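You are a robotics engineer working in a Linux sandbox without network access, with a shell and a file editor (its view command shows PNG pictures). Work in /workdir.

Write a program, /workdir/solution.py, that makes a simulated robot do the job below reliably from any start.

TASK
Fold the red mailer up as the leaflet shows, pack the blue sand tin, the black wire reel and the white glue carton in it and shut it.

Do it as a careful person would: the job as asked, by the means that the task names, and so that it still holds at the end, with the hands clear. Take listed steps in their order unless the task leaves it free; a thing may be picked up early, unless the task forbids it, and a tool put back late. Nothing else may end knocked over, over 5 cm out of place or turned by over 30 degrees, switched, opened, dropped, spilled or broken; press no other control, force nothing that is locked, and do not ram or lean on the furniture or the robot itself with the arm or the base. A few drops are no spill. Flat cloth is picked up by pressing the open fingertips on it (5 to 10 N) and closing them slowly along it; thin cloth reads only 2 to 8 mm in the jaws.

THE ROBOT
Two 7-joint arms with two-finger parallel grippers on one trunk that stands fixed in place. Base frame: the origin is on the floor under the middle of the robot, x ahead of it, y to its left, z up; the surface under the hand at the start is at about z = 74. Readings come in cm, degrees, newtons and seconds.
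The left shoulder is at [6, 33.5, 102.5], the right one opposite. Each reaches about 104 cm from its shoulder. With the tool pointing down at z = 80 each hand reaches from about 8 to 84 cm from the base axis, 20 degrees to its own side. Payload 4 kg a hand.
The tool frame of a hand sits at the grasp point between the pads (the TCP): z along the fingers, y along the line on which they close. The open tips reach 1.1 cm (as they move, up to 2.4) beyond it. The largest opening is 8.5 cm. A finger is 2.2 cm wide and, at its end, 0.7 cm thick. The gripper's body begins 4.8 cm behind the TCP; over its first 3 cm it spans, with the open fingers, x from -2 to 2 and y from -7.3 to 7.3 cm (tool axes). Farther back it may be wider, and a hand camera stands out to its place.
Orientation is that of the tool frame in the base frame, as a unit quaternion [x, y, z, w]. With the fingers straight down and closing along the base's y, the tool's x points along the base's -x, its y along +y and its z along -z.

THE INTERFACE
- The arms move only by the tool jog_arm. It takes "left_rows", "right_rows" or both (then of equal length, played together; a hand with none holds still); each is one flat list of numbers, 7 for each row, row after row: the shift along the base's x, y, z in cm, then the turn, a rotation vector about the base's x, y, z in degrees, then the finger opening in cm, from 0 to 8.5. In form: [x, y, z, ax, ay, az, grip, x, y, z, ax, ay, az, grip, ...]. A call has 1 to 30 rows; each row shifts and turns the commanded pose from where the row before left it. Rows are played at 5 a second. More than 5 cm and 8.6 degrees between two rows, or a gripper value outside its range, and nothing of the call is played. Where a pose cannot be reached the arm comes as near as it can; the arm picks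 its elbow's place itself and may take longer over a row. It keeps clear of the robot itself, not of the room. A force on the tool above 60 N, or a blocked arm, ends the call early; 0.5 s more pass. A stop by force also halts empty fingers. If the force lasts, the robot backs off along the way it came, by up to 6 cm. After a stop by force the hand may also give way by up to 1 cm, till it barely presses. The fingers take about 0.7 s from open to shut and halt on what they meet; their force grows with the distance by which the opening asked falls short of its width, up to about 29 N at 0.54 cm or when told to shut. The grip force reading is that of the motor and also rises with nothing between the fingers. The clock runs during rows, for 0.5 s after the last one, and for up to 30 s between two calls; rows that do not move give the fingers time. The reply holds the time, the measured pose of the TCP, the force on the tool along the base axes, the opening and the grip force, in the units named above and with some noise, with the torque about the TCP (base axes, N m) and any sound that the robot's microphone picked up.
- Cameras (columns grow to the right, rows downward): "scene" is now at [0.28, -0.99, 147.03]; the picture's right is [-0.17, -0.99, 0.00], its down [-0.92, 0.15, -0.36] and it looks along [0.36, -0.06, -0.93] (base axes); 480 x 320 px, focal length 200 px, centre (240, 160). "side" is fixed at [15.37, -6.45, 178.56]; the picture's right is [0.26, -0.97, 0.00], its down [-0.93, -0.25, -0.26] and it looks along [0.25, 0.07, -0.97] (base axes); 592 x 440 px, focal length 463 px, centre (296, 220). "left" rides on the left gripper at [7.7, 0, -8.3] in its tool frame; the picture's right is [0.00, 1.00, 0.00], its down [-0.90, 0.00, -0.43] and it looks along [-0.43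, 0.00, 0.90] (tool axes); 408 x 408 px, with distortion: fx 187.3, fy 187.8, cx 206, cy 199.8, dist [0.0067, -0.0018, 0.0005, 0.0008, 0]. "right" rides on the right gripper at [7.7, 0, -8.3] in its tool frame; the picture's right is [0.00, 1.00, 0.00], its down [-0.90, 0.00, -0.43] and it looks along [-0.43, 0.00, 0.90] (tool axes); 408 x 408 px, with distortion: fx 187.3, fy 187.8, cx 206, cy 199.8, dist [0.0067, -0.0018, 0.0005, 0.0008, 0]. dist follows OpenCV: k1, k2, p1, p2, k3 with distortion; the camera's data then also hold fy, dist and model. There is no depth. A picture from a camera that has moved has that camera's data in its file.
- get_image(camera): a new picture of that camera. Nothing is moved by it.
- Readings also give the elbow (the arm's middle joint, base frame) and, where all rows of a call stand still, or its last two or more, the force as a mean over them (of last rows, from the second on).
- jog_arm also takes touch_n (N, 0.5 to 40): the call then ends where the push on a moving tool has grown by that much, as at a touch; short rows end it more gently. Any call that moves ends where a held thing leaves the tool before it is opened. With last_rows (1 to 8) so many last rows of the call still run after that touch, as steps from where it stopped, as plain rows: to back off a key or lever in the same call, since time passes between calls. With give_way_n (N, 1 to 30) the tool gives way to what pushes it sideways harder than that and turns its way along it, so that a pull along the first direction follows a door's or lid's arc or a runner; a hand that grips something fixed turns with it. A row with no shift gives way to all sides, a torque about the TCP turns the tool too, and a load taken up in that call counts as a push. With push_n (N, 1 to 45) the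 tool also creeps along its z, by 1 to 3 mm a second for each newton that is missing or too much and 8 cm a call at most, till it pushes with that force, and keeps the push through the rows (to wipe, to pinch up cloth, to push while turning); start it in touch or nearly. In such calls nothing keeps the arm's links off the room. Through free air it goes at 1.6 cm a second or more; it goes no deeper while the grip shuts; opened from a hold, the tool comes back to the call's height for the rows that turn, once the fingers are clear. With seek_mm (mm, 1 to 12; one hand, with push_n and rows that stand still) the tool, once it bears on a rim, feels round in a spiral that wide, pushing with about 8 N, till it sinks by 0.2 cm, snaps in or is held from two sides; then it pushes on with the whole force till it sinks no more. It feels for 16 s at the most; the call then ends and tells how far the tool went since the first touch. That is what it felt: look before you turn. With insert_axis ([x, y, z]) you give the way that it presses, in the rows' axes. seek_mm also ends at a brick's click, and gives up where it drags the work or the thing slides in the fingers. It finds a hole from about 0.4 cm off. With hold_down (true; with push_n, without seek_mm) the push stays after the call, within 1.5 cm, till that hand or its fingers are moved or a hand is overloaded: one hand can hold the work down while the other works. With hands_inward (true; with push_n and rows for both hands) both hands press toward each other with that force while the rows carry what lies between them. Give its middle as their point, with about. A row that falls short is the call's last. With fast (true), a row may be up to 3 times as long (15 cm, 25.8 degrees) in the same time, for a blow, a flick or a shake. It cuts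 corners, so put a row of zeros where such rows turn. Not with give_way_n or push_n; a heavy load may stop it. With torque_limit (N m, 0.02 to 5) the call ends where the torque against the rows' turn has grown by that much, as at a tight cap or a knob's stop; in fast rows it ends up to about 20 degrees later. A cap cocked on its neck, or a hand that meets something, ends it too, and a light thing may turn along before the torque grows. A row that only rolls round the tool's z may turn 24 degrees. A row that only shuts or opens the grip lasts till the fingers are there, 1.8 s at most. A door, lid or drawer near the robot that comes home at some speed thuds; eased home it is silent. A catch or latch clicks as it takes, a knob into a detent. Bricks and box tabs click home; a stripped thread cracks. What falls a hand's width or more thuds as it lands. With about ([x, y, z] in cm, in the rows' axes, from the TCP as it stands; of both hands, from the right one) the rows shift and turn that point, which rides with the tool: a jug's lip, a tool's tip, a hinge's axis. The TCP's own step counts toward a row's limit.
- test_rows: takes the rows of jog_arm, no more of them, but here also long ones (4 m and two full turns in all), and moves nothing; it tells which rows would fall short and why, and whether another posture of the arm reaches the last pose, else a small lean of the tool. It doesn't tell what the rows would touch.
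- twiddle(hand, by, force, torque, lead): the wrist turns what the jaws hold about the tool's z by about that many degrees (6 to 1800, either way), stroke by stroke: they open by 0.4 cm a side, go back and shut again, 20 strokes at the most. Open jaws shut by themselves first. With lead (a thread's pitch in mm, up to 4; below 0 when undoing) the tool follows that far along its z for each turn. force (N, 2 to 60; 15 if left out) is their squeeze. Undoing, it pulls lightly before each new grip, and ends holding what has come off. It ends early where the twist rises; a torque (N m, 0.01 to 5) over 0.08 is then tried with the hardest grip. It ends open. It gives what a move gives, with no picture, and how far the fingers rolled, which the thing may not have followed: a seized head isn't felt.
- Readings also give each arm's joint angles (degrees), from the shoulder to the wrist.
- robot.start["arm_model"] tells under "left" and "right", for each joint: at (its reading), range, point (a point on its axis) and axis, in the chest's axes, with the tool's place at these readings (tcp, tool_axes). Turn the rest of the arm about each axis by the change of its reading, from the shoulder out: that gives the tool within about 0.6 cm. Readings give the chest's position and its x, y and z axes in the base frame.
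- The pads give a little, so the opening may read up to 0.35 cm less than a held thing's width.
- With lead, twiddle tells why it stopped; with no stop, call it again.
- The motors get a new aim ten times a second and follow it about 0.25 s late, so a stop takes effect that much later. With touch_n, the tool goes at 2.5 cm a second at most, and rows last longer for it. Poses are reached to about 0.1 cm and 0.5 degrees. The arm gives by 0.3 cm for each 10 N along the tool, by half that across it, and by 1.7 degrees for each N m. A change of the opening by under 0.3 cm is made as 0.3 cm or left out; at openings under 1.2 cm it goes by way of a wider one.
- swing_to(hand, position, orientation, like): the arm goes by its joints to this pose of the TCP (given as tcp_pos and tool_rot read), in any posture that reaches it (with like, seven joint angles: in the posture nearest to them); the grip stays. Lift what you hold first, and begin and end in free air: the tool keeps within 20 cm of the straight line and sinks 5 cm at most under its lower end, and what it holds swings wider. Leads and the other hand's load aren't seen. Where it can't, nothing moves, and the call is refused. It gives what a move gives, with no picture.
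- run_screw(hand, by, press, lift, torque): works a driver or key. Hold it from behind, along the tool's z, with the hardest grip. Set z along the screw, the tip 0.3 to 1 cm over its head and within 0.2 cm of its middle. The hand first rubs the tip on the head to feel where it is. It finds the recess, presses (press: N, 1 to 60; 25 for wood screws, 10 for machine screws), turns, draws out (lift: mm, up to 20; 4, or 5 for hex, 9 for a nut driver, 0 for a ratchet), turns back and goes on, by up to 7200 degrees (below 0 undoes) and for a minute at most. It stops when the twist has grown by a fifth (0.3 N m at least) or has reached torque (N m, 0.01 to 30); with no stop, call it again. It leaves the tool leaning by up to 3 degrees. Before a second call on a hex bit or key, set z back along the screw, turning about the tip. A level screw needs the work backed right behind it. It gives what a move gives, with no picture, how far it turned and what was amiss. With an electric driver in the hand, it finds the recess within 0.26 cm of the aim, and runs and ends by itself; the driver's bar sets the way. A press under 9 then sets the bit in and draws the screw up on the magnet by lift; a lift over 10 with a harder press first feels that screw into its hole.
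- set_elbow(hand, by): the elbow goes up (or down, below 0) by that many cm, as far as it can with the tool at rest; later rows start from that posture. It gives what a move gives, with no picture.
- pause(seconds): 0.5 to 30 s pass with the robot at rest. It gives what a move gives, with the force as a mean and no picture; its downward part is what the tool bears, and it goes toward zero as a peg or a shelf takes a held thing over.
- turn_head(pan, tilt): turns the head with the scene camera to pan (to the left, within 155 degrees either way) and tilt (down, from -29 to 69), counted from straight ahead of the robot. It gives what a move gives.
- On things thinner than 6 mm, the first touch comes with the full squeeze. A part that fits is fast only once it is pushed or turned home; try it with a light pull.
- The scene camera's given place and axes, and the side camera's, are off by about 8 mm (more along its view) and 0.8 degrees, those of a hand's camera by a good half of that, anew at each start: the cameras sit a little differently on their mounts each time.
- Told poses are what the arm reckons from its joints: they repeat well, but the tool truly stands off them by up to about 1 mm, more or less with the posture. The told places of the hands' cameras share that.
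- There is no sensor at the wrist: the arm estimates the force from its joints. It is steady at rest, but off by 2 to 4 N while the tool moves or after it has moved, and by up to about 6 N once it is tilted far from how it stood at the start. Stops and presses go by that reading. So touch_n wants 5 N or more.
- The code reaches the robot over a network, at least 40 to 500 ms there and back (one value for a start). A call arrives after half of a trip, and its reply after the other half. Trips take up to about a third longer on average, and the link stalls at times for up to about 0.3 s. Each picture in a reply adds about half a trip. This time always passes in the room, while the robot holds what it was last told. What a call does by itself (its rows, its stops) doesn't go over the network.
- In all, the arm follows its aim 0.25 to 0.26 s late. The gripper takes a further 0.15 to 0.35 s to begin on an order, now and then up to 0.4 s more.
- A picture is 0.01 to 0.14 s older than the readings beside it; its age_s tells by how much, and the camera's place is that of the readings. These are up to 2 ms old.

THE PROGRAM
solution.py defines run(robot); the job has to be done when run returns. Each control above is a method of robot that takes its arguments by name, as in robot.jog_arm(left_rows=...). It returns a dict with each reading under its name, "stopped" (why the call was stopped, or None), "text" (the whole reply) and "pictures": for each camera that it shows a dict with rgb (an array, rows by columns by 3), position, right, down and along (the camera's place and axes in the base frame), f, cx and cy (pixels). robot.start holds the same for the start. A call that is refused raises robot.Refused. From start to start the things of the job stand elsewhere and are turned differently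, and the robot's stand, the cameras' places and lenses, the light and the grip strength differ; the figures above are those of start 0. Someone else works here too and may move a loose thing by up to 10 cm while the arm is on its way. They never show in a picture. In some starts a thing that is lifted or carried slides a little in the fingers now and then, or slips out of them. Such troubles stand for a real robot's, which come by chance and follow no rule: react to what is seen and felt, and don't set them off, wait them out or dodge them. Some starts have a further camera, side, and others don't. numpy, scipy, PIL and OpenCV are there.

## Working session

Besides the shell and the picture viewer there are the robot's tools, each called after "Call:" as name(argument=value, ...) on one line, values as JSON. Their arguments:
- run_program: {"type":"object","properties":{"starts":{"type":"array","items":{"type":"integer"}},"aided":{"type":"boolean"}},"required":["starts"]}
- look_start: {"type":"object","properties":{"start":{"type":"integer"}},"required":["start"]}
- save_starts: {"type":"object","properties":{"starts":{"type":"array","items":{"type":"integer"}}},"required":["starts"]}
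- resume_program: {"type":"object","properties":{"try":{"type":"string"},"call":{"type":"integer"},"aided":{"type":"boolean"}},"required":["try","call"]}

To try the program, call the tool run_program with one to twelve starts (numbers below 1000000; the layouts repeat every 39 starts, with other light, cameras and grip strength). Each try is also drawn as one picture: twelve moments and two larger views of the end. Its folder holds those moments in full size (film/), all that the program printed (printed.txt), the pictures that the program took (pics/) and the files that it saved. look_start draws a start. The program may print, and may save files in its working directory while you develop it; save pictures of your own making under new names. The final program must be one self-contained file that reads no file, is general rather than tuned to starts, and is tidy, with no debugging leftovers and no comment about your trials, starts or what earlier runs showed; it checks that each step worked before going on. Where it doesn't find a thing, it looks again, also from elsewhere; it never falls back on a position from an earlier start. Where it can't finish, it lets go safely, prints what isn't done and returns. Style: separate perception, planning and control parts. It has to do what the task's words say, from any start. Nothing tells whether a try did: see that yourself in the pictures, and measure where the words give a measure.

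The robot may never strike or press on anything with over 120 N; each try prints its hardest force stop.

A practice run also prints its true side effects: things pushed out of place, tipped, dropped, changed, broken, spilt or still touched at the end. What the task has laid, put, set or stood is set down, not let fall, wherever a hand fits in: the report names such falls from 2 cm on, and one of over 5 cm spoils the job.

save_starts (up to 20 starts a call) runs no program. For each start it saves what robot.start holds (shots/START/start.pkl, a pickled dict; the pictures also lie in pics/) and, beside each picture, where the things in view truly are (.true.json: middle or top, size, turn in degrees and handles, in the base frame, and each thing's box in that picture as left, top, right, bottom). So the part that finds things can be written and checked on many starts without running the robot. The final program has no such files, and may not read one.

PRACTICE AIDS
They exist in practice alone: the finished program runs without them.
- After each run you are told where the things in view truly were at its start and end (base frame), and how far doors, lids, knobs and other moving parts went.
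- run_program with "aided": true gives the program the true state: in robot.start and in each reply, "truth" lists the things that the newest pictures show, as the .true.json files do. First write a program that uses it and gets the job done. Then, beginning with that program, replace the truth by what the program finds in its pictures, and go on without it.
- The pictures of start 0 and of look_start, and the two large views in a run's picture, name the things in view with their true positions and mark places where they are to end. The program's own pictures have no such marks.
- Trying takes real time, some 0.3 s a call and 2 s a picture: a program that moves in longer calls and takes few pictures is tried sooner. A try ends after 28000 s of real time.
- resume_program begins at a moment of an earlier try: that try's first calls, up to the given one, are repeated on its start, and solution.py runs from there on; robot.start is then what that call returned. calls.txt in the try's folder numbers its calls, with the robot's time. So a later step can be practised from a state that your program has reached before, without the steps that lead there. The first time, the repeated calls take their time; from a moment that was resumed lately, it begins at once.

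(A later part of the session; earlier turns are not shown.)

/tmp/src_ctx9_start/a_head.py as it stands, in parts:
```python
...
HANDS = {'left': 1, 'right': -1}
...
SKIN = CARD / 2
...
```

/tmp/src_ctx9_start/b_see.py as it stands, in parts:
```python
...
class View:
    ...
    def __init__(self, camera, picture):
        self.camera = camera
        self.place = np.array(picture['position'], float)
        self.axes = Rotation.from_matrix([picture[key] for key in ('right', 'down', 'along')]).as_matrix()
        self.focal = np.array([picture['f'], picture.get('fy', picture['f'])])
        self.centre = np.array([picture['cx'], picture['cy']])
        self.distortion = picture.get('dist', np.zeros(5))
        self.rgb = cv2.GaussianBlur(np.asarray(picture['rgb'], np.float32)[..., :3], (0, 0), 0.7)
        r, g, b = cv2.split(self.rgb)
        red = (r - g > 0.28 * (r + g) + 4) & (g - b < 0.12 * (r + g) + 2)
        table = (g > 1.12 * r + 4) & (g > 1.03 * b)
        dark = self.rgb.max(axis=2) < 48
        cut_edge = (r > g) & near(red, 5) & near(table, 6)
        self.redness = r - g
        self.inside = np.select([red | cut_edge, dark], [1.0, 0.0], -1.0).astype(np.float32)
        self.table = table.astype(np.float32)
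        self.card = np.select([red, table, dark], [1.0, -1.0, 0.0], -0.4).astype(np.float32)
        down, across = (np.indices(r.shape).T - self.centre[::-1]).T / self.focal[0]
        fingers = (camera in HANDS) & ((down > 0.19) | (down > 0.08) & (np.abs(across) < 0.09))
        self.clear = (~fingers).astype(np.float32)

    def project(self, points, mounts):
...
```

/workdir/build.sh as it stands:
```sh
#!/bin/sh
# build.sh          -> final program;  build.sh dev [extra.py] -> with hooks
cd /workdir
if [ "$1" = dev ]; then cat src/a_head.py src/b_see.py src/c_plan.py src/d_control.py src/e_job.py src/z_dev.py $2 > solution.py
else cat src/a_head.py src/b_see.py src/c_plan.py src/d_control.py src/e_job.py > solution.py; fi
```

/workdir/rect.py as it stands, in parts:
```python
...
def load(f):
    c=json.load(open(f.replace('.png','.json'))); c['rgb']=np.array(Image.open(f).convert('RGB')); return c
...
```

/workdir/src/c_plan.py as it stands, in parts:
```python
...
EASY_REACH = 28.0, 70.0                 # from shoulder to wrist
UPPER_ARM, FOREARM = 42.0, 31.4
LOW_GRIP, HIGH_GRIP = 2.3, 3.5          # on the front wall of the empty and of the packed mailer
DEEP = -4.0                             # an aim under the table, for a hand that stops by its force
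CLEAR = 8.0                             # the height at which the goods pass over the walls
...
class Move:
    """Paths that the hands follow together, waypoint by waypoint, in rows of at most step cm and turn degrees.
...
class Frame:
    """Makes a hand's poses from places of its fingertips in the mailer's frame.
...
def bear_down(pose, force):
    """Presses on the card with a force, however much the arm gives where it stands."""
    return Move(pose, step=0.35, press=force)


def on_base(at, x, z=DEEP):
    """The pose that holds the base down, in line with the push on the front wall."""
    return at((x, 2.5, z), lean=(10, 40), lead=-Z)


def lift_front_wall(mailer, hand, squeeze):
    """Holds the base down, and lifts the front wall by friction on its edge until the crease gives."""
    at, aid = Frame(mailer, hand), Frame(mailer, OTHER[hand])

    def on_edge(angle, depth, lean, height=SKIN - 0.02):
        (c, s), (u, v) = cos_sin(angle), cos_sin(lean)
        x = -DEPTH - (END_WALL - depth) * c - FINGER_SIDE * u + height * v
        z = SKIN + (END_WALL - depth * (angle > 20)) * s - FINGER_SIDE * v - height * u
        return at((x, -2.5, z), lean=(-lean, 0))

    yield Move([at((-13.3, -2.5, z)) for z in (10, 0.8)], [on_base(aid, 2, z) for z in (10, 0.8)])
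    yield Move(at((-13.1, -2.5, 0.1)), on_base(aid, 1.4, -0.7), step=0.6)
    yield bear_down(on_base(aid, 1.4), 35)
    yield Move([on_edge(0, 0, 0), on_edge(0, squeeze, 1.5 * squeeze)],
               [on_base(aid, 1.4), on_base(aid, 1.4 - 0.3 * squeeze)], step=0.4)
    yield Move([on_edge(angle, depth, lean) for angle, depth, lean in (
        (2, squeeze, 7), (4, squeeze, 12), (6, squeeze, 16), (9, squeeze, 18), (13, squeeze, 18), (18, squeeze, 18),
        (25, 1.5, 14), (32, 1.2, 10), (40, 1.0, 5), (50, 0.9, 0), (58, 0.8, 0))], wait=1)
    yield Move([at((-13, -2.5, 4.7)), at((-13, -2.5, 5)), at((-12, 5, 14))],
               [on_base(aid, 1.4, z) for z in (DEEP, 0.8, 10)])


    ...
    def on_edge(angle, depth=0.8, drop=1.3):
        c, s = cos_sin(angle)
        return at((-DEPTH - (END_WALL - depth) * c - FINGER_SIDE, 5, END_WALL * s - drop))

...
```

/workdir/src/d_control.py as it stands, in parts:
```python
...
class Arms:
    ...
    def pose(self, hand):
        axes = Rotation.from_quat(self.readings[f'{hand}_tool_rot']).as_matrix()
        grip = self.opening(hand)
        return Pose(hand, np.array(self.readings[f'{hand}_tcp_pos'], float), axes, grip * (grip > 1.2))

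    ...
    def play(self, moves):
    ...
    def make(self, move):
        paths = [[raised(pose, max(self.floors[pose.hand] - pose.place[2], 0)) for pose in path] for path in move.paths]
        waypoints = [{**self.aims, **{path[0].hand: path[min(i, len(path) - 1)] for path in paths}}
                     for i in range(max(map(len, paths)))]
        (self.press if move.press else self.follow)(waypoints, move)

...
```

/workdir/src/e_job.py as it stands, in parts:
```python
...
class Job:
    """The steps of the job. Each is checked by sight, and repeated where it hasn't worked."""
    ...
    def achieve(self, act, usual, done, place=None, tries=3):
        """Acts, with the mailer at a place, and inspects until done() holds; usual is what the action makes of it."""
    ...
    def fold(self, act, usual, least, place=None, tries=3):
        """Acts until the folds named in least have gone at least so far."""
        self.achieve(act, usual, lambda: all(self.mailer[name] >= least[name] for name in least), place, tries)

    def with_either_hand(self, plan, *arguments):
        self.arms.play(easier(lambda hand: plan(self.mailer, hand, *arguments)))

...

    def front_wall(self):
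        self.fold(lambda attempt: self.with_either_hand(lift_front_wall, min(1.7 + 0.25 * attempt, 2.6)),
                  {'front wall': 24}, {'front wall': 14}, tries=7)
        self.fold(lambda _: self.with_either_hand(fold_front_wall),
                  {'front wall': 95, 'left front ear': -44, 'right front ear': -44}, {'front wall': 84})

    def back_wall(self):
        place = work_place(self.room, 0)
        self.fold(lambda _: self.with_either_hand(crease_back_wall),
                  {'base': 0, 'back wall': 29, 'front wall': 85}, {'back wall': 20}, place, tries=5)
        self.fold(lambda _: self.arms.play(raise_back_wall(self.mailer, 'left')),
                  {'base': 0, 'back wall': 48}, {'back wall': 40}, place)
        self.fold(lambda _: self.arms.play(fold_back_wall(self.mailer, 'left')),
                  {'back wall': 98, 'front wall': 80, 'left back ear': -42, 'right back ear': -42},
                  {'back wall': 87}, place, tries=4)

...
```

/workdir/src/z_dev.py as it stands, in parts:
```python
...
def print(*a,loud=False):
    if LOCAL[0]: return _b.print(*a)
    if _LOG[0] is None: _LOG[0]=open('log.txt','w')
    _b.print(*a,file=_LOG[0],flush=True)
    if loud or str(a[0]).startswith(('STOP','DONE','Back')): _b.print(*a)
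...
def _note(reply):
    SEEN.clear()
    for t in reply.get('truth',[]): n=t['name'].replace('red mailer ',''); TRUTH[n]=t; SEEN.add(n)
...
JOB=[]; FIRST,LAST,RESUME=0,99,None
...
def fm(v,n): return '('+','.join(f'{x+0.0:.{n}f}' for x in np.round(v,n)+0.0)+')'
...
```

View /workdir/v/a.png

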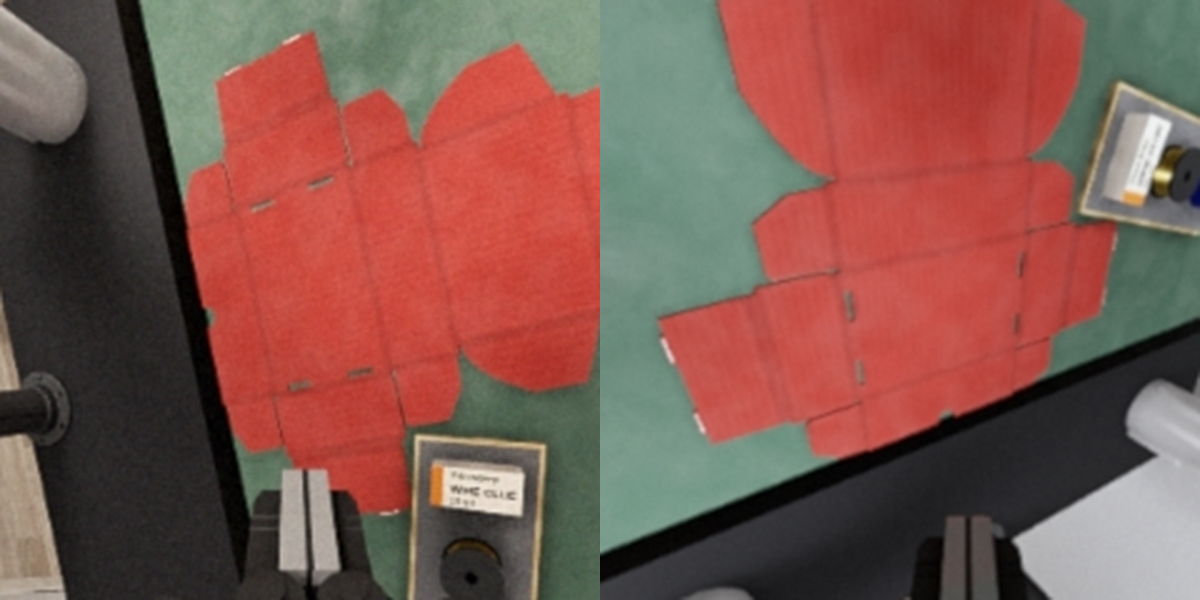

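```bash
cd /workdir; sed -n 14,22p runs/029_start8/calls.txt; cat > x1.py <<'E'

def run(robot):
    _note(robot.start); job=Job(robot); JOB.append(job); job.mailer.update({'x':30.4,'y':4.7,'heading':-0.4}); A=job.arms; m=job.mailer
    at=Frame(m,'right')
    for y in (-2.5,):
      for x in (-13.1,-12.8,-12.6,-14.5):
        A.aims={h:A.pose(h) for h in HANDS}; A.make(Move(at((x,y,1.0)),step=0.6)); A.aims={h:A.pose(h) for h in HANDS}
        A.make(Move(at((x,y,-0.1)),step=0.4))
        print(x,fm((A.pose('right').place-at.origin-2.4*Z)@at.axes,2),[l[:230] for l in A.readings['text'].split('\n') if not l.startswith(('left','right_','t:','chest','head','truth','{','['))][:3],loud=True)
E
./build.sh dev x1.py
```

```text
14 35.2 s jog_arm
15 36.5 s jog_arm
16 37.3 s jog_arm
17 38.2 s jog_arm
18 40.2 s jog_arm
19 44.1 s jog_arm
20 45.9 s jog_arm
21 49.0 s jog_arm
22 49.1 s get_image
```

Call:
resume_program(try="029_start8", call=14, aided=true)

```text
start 8: the program ran to its end; ended at 45 s after 8 calls; force stops 0; side effects: none; picture: runs/030_start8/film.png
truly, at the start (base frame, cm): red mailer middle [30.5, 4.7, 74.1], turned -90.0 degrees; blue sand tin middle [37.7, -29.1, 76.5], turned -14.0 degrees; red mailer inside top [30.9, 4.7, 74.3], turned -90.0 degrees; black wire reel middle [39.5, -21.7, 76.3], turned -14.0 degrees; white glue carton middle [41.2, -14.8, 76.3], turned -14.0 degrees; red mailer left lid wing middle [47.6, 15.0, 74.1], turned to 0.0 degrees (shut 90.0, open 0.0); red mailer tuck flap middle [55.5, 4.7, 74.1], turned to -0.0 degrees (shut 90.0, open 0.0); red mailer lid middle [47.4, 4.7, 74.1], turned to -0.0 degrees (shut 90.0, open 0.0); mailer leaflet middle [75.6, 11.3, 87.3], turned -90.0 degrees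; red mailer left back ear middle [38.9, 16.2, 74.1], turned to 0.0 degrees (shut 90.0, open 0.0); red mailer back wall middle [39.1, 4.7, 74.1], turned to -0.0 degrees (shut 90.0, open 0.0); red mailer right lid wing middle [47.5, -5.6, 74.1], turned to 0.0 degrees (shut 90.0, open 0.0); red mailer left outer wall middle [30.5, 17.0, 74.1], turned to -0.0 degrees (shut 90.0, open 0.0); red mailer right back ear middle [38.9, -6.8, 74.1], turned to 0.0 degrees (shut 90.0, open 0.0); red mailer left wall top middle [30.5, 20.2, 74.1], turned to 0.0 degrees (shut 90.0, open 0.0); red mailer left inner wall middle [30.5, 23.4, 74.1], turned to 0.0 degrees (shut 90.0, open 0.0)
truly, at the end (base frame, cm): red mailer middle [30.5, 4.7, 74.1], turned -90.0 degrees; blue sand tin middle [37.7, -29.1, 76.5], turned -14.0 degrees; red mailer inside top [30.9, 4.7, 74.3], turned -90.0 degrees; black wire reel middle [39.5, -21.7, 76.3], turned -14.0 degrees; white glue carton middle [41.2, -14.8, 76.3], turned -14.0 degrees; red mailer front wall middle [22.0, 4.7, 74.1], turned to 0.0 degrees (shut 90.0, open 0.0); red mailer back wall middle [39.1, 4.7, 74.1], turned to -0.0 degrees (shut 90.0, open 0.0); red mailer left outer wall middle [30.5, 17.0, 74.1], turned to -0.0 degrees (shut 90.0, open 0.0); red mailer left back ear middle [38.9, 16.2, 74.1], turned to 0.0 degrees (shut 90.0, open 0.0); red mailer left front ear middle [22.1, 16.2, 74.1], turned to -0.0 degrees (shut 90.0, open 0.0); red mailer left wall top middle [30.5, 20.2, 74.1], turned to 0.0 degrees (shut 90.0, open 0.0); red mailer left inner wall middle [30.5, 23.4, 74.1], turned to 0.0 degrees (shut 90.0, open 0.0); red mailer right front ear middle [22.0, -6.7, 74.1], turned to -0.0 degrees (shut 90.0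, open 0.0); red mailer lid middle [47.4, 4.7, 74.1], turned to -0.0 degrees (shut 90.0, open 0.0); red mailer right outer wall middle [30.5, -7.5, 74.1], turned to -0.0 degrees (shut 90.0, open 0.0); red mailer right back ear middle [38.9, -6.8, 74.1], turned to 0.0 degrees (shut 90.0, open 0.0)
truly, parts that move: red mailer left lid wing turns from 90 (shut) to 0 (open) degrees: 0 at the start, 0 to 0 on the way, 0 at the end; red mailer tuck flap turns from 90 (shut) to 0 (open) degrees: -0 at the start, -0 to -0 on the way, -0 at the end; red mailer lid turns from 90 (shut) to 0 (open) degrees: -0 at the start, -0 to -0 on the way, -0 at the end; red mailer left back ear turns from 90 (shut) to 0 (open) degrees: 0 at the start, 0 to 0 on the way, 0 at the end; red mailer back wall turns from 90 (shut) to 0 (open) degrees: -0 at the start, -0 to -0 on the way, -0 at the end; red mailer right lid wing turns from 90 (shut) to 0 (open) degrees: 0 at the start, 0 to 0 on the way, 0 at the end; red mailer left outer wall turns from 90 (shut) to 0 (open) degrees: -0 at the start, -0 to -0 on the way, -0 at the end; red mailer right back ear turns from 90 (shut) to 0 (open) degrees: 0 at the start, 0 to 0 on the way, 0 at the end
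-13.1 (-13.07,2.44,0.34) ["right hand out of reach, approached as far as the arm can: row 3 (row 3: the arm would meet the robot's body; short by 0.4 cm and 0.0 degrees)", "right joints allow a turn about the tool's z of: [130.0, -310.0]"]
-12.8 (-12.78,2.48,-0.12) ["right joints allow a turn about the tool's z of: [20.0, -20.0]"]
-12.6 (-12.56,2.49,-0.15) ["right joints allow a turn about the tool's z of: [130.0, -310.0]"]
-14.5 (-14.39,2.50,0.36) ["right hand out of reach, approached as far as the arm can: row 3 (row 3: the arm would meet the robot's body; short by 0.4 cm and 0.0 degrees)", "right joints allow a turn about the tool's z of: [120.0, -310.0]"]
```

```bash
cd /workdir; python - <<'E'
p='src/c_plan.py'; s=open(p).read()
s=s.replace("    return Move(pose, step=0.35, press=force)","    return Move(pose, step=0.25, press=force)")
s=s.replace('''def lift_front_wall(mailer, hand, squeeze):''','''def edge_is_free(mailer):
    """Whether a finger can stand on the table in front of the blank, clear of the robot's own plate."""
    return all(Frame(mailer, hand)((-13.3, -2.5, 0)).place[0] > PLATE for hand in HANDS)


def draw_away(mailer):
    """Presses on the blank and draws it away from the robot and the goods; it follows about half of the way."""
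    at = Frame({**mailer, 'heading': 0}, 'left')
    yield Move([at((-1, -4, z), lean=(10, 20), lead=-Z) for z in (10, 0.8)])
    yield Move([at((x, y, -0.5), lean=(10, 20), lead=-Z) for x, y in ((-1, -4), (-1, 1), (3, 6))], step=1)
    yield Move([at((3, 6, z), lean=(10, 20), lead=-Z) for z in (0.8, 10)])


def lift_front_wall(mailer, hand, squeeze):''')
s=s.replace("def on_edge(angle, depth, lean, height=SKIN - 0.02):","def on_edge(angle, depth, lean, height=SKIN + 0.08):")
s=s.replace("yield Move(at((-13.1, -2.5, 0.1)), on_base(aid, 1.4, -0.7), step=0.6)\n    yield bear_down(on_base(aid, 1.4), 35)","yield Move(at((-13.1, -2.5, -0.05)), on_base(aid, 1.4, -0.7), step=0.6)\n    yield bear_down(on_base(aid, 1.4), 38)")
s=s.replace("on_base(aid, 1.4 - 0.3 * squeeze)","on_base(aid, 1.4 - 0.4 * squeeze)")
s=s.replace("(25, 1.5, 14), (32, 1.2, 10), (40, 1.0, 5), (50, 0.9, 0), (58, 0.8, 0))]","(25, squeeze, 16), (32, squeeze, 14), (40, 1.8, 10), (50, 1.4, 5), (58, 1.0, 0))]")
s=s.replace("UPPER_ARM, FOREARM = 42.0, 31.4\n","UPPER_ARM, FOREARM = 42.0, 31.4\nPLATE = 18.2                            # the least x for a finger on the table, ahead of the robot's plate\n")
open(p,'w').write(s)
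p='src/e_job.py'; s=open(p).read()
a=s.index("    def front_wall(self):"); b=s.index("    def back_wall(self):")
s=s[:a]+'''    def front_wall(self):
        def lift(attempt):
            self.achieve(lambda _: self.arms.play(draw_away(self.mailer)), {}, lambda: edge_is_free(self.mailer))
            self.with_either_hand(lift_front_wall, min(2.0 + 0.2 * attempt, 2.8))

        def fold_over(_):
            self.fold(lift, {'front wall': 24}, {'front wall': 14}, tries=5)
            self.with_either_hand(fold_front_wall)

        self.fold(fold_over, {'front wall': 95, 'left front ear': -44, 'right front ear': -44}, {'front wall': 84})

'''+s[b:]
open(p,'w').write(s)
E
cat ev.py | cut -c1-260; export OMP_NUM_THREADS=1; (python loc.py 28 0 1 v nosave | cut -c1-150 > /tmp/a.txt &) ; python loc.py 8 0 1 v nosave | cut -c1-150 | sed -n 8,26p;  sed -n 9,16p /tmp/a.txt
```

```text
"""ev.py [runs..] [v]: re-runs track_mailer on dumped views; error statistics against truth"""
import sys,pickle,glob,os,numpy as np
os.environ['OMP_NUM_THREADS']='1'
G={}; exec(''.join(open(f'/workdir/src/{n}.py').read() for n in('a_head','b_see')),G); G['cv2'].setNumThreads(1)
def ab(n): return ''.join(w[0] for w in n.split()) if n!='lid' else n
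def one(f):
    raws,(m0,worked,_),T,SEEN=pickle.load(open(f,'rb'))
    if 'red mailer' not in T: return None
    m0={'base':0,**m0}
    m,q=G['track_mailer']([G['View'](*r) for r in raws],m0,worked); t=T['red mailer']
    e=np.array([m['x']-t['centre'][0],m['y']-t['centre'][1],G['wrapped'](m['heading']-t['yaw']-90)])
    fe={n:(m[n],T[n]['now']) for n in G['FOLDS'] if n in SEEN and 'now' in T[n] and n in worked and 'wall top' not in n and 'inner' not in n}
    return f,len(raws),e,q,fe
if __name__=='__main__':
    R=[a for a in sys.argv[1:] if a!='v'] or ['026']
    F=sorted(f for r in R for f in glob.glob(f'runs/{r}*/*track.pkl'))
    from multiprocessing import Pool
    with Pool(2) as P: O=[o for o in P.map(one,F,4) if o]
    for n in(2,1):
        E=np.array([o[2] for o in O if o[1]==n]); Q=np.array([o[3] for o in O if o[1]==n])
        print(n,'views',len(E),'rms',E.std(0).round(2),'p95',np.percentile(abs(E),95,axis=0).round(2),'max',abs(E).max(0).round(2),'q min/p5/med',np.percentile(Q,[0,5,50]).round(2))
    A=np.array([abs(a-b) for o in O for a,b in o[4].values()]); print('folds',len(A),'p50/p95/max',np.percentile(A,[50,95,100]).round(1))
    k=0
    for f,n,e,q,fe in O:
        bad={ab(k):f'{a:.0f}/{b:.0f}' for k,(a,b) in fe.items() if abs(a-b)>7}
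        if (np.hypot(*e[:2])>0.4 or abs(e[2])>1.6 or q<0.68 or bad) and (k:=k+1)<(99 if 'v' in sys.argv else 12): print(f[5:-10].replace('_start','.'),n,e.round(2),f'{q:.2f}',bad or '')
    print(k,'outliers')
[1] fold the front wall up t=8
   t=9 swing left [ 11  20  28  99 -36  92  30] off 0
    0 t=12 L(-2.1,-4.5,1.2)F(0,0,0)
    1 t=15 L(1.8,5.3,0.6)F(-2,-3,11)
    2 t=16 L(1.9,5.5,10.4)F(0,0,0)
    0 t=18 L(7.8,16.6,27.7)F(0,0,0) R(7.8,-16.6,27.7)F(0,0,0)
 see2 t=18 (30.5,4.7,0) q=1.00 
    0 t=21 L(-2.1,-4.5,1.2)F(0,0,0)
    1 t=25 L(1.8,5.3,0.6)F(-2,-3,11)
    2 t=26 L(1.9,5.5,10.4)F(0,0,0)
    0 t=28 L(7.8,16.6,27.7)F(0,0,0) R(7.8,-16.6,27.7)F(0,0,0)
 see2 t=28 (30.5,4.8,0) q=1.00 
    0 t=31 L(-2.1,-4.5,1.2)F(0,0,0)
    1 t=34 L(1.8,5.3,0.6)F(-2,-3,11)
    2 t=36 L(1.9,5.5,10.4)F(0,0,0)
    0 t=37 L(7.8,16.6,27.7)F(0,0,0) R(7.8,-16.6,27.7)F(0,0,0)
 see2 t=37 (30.5,4.8,0) q=1.00 
Backing off: it did not work in 3 tries
    0 t=38 L(7.8,16.6,27.7)F(0,0,0) R(7.8,-16.6,27.7)F(0,0,0)
    0 t=11 L(-13.3,-2.5,0.8)F(0,0,0) R(1.1,-2.1,1.3)F(0,0,0) box(0.0,0.0,0.0)
    1 t=13 L(-13.1,-2.5,-0.1)F(0,0,0) R(0.8,-2.1,0.7)F(4,0,13)
    2 t=20 R(0.6,-2.1,0.6)F(1,0,40)
    3 t=22 L(-12.5,-2.5,-0.1)F(-28,0,0) R(0.6,-2.1,0.6)F(12,0,40)
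    4 t=25 L(-9.5,-2.5,3.9)F(-4,0,-1) box(0.2,0.0,0.0) fw=60
    5 t=27 L(-12.0,5.0,14.0)F(0,0,0) R(0.5,-2.1,10.5)F(0,0,0) fw=26
    0 t=29 L(-4.2,16.7,28.6)F(0,0,0) R(4.2,-16.7,28.6)F(0,0,0)
 see2 t=29 (62.0,15.0,-14) q=1.00 fw=26
```

```bash
cd /workdir; export OMP_NUM_THREADS=1; time python ev.py 026 027 029 | cut -c1-150; python - <<'E'
p='src/b_see.py'; s=open(p).read()
s=s.replace('''        dark = self.rgb.max(axis=2) < 48
''','''        down, across = (np.indices(r.shape).T - self.centre[::-1]).T / self.focal[0]
        fingers = (camera in HANDS) & ((down > 0.19) | (down > 0.08) & (np.abs(across) < 0.09))
        hidden = (self.rgb.max(axis=2) < 48) & (fingers | (camera not in HANDS))
''').replace("[red | cut_edge, dark]","[red | cut_edge, hidden]").replace("[red, table, dark]","[red, table, hidden]")
s=s.replace('''        down, across = (np.indices(r.shape).T - self.centre[::-1]).T / self.focal[0]
        fingers = (camera in HANDS) & ((down > 0.19) | (down > 0.08) & (np.abs(across) < 0.09))
        self.clear''','''        self.clear''')
open(p,'w').write(s)
E
python ev.py 026 027 029 | cut -c1-150
```

```text
2 views 309 rms [0.13 0.1  0.37] p95 [0.22 0.18 0.66] max [0.71 0.26 0.96] q min/p5/med [0.81 0.87 0.93]
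1 views 82 rms [0.11 0.11 0.46] p95 [0.22 0.22 0.98] max [0.25 0.27 1.17] q min/p5/med [0.82 0.84 0.92]
folds 250 p50/p95/max [1.1 3.5 8.5]
026.28/007 2 [-0.71  0.03  0.49] 0.94 
026.9/005 2 [-0.62  0.09 -0.31] 0.96 
027.47/047 2 [-0.   -0.18  0.15] 0.96 {'llw': '97/88'}
027.68/005 2 [-0.7  -0.02  0.49] 0.96 
4 outliers
2 views 309 rms [0.13 0.09 0.37] p95 [0.22 0.18 0.65] max [0.71 0.26 0.97] q min/p5/med [0.79 0.86 0.94]
1 views 82 rms [0.11 0.11 0.45] p95 [0.23 0.22 0.89] max [0.25 0.26 1.19] q min/p5/med [0.65 0.69 0.76]
folds 250 p50/p95/max [1.1 3.5 8. ]
026.28/007 2 [-0.71  0.02  0.51] 0.95 
026.9/005 2 [-0.62  0.09 -0.32] 0.96 
026.9/038 1 [-0.05  0.02 -0.05] 0.66 
027.47/047 2 [-0.01 -0.18  0.17] 0.96 {'llw': '96/88'}
027.55/016 1 [0.15 0.08 0.38] 0.65 
027.68/005 2 [-0.71 -0.02  0.5 ] 0.96 
027.76/041 1 [ 0.17 -0.07  0.04] 0.68 
7 outliers
real	1m21.192s
user	2m37.063s
sys	0m1.147s
```

```bash
cd /workdir; export OMP_NUM_THREADS=1; cat > /tmp/t8.py <<'E'
import sys,glob,pickle,numpy as np
sys.path.insert(0,'/workdir'); import ev
G=ev.G
for f in sorted(glob.glob('runs/029_start8/*track.pkl')+glob.glob('runs/029_start47/*track.pkl')+glob.glob('runs/027_start47/00[2-6]*track.pkl')):
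    raws,(m0,worked,old),T,SEEN=pickle.load(open(f,'rb'))
    m,q=G['track_mailer']([G['View'](*r) for r in raws],m0,worked)
    print(f[5:-10],f"{m0['front wall']:.0f}->{m['front wall']:.0f} (old {old['front wall']:.0f}) true {T.get('front wall',{}).get('now')} {'front wall' in SEEN} q={q:.2f} ex={m['x']-T['red mailer']['centre'][0]:.2f}")
E
python /tmp/t8.py
```

```text
027_start47/002 0->-2 (old 5) true 0.1 False q=0.89 ex=-0.18
027_start47/003 24->14 (old 19) true 13.2 False q=0.90 ex=-0.19
027_start47/004 95->100 (old 100) true 96.3 False q=0.92 ex=-0.16
027_start47/005 88->92 (old 92) true 88.7 True q=0.94 ex=-0.17
027_start47/006 85->89 (old 89) true 85.3 False q=0.86 ex=-0.11
029_start47/002 24->-1 (old 22) true 0.0 False q=0.88 ex=-0.12
029_start47/003 95->17 (old 35) true 0.0 False q=0.79 ex=-0.14
029_start47/004 95->2 (old 35) true 0.0 False q=0.87 ex=-0.14
029_start47/005 95->2 (old 34) true 0.1 False q=0.84 ex=-0.11
029_start8/002 24->2 (old 21) true 0.0 False q=0.88 ex=-0.08
029_start8/003 95->4 (old 34) true 0.0 False q=0.84 ex=-0.08
029_start8/004 95->4 (old 34) true 0.0 False q=0.85 ex=-0.14
029_start8/005 95->9 (old 35) true 0.0 False q=0.81 ex=-0.01
```

```bash
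cd /workdir; ./build.sh dev; cat > goodsr.py <<'E'
"""goodsr.py RUNS: goods in the box frame at the last look before the lid is shut"""
import sys,glob,pickle,numpy as np
for d in sorted(x for r in sys.argv[1:] for x in glob.glob(f'runs/{r}_*')):
    last=None
    for f in sorted(glob.glob(d+'/*track.pkl'))[-4:]:
        raws,(m0,worked,m),T,SEEN=pickle.load(open(f,'rb'))
        if 'lid' not in worked and m['left lid wing']>60 and 'red mailer' in T: last=T,SEEN
    if not last: continue
    T,SEEN=last; t=T['red mailer']; a=np.radians(t['yaw']+90); R=np.array([[np.cos(a),np.sin(a)],[-np.sin(a),np.cos(a)]])
    print(d[5:],*[f"{n.split()[-1]}{np.round(R@(np.array(T[n]['centre'][:2])-t['centre'][:2]),1)}{'' if n in SEEN else '?'}" for n in('blue sand tin','black wire reel','white glue carton')],round((T['white glue carton']['yaw']-t['yaw']+90)%180-90))
E
python goodsr.py 026 027
```

```text
026_start13 tin[ 2.6 -4. ] reel[3.1 2.6] carton[-2.  0.] 0
026_start22 tin[ 2.7 -4.1] reel[2.9 2.5] carton[-2.1 -0. ] 0
026_start34 tin[ 2.6 -4.3] reel[3.  2.4] carton[-1.3 -0.2] -7
026_start9 tin[ 2.7 -4.2] reel[2.7 2.4] carton[-2.3 -0.2] 1
027_start41 tin[ 2.7 -4. ] reel[2.5 2.7] carton[-2.7  0.2] 1
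027_start43 tin[ 2.8 -4. ] reel[2.6 2.6] carton[-2.5  0.1] 0
027_start47 tin[ 2.3 -4. ] reel[2.4 2.7] carton[-2.6  0.1] 0
027_start55 tin[ 2.4 -3.9] reel[2.4 2.8] carton[-2.5  0.1] 0
027_start68 tin[ 2.4 -3.9] reel[2.5 2.6] carton[-2.4 -0. ] 0
027_start75 tin[ 2.5 -4.1] reel[2.5 2.6] carton[-2.6 -0.1] -1
027_start76 tin[ 2.6 -4.1] reel[2.4 2.7] carton[-2.5  0. ] 1
```

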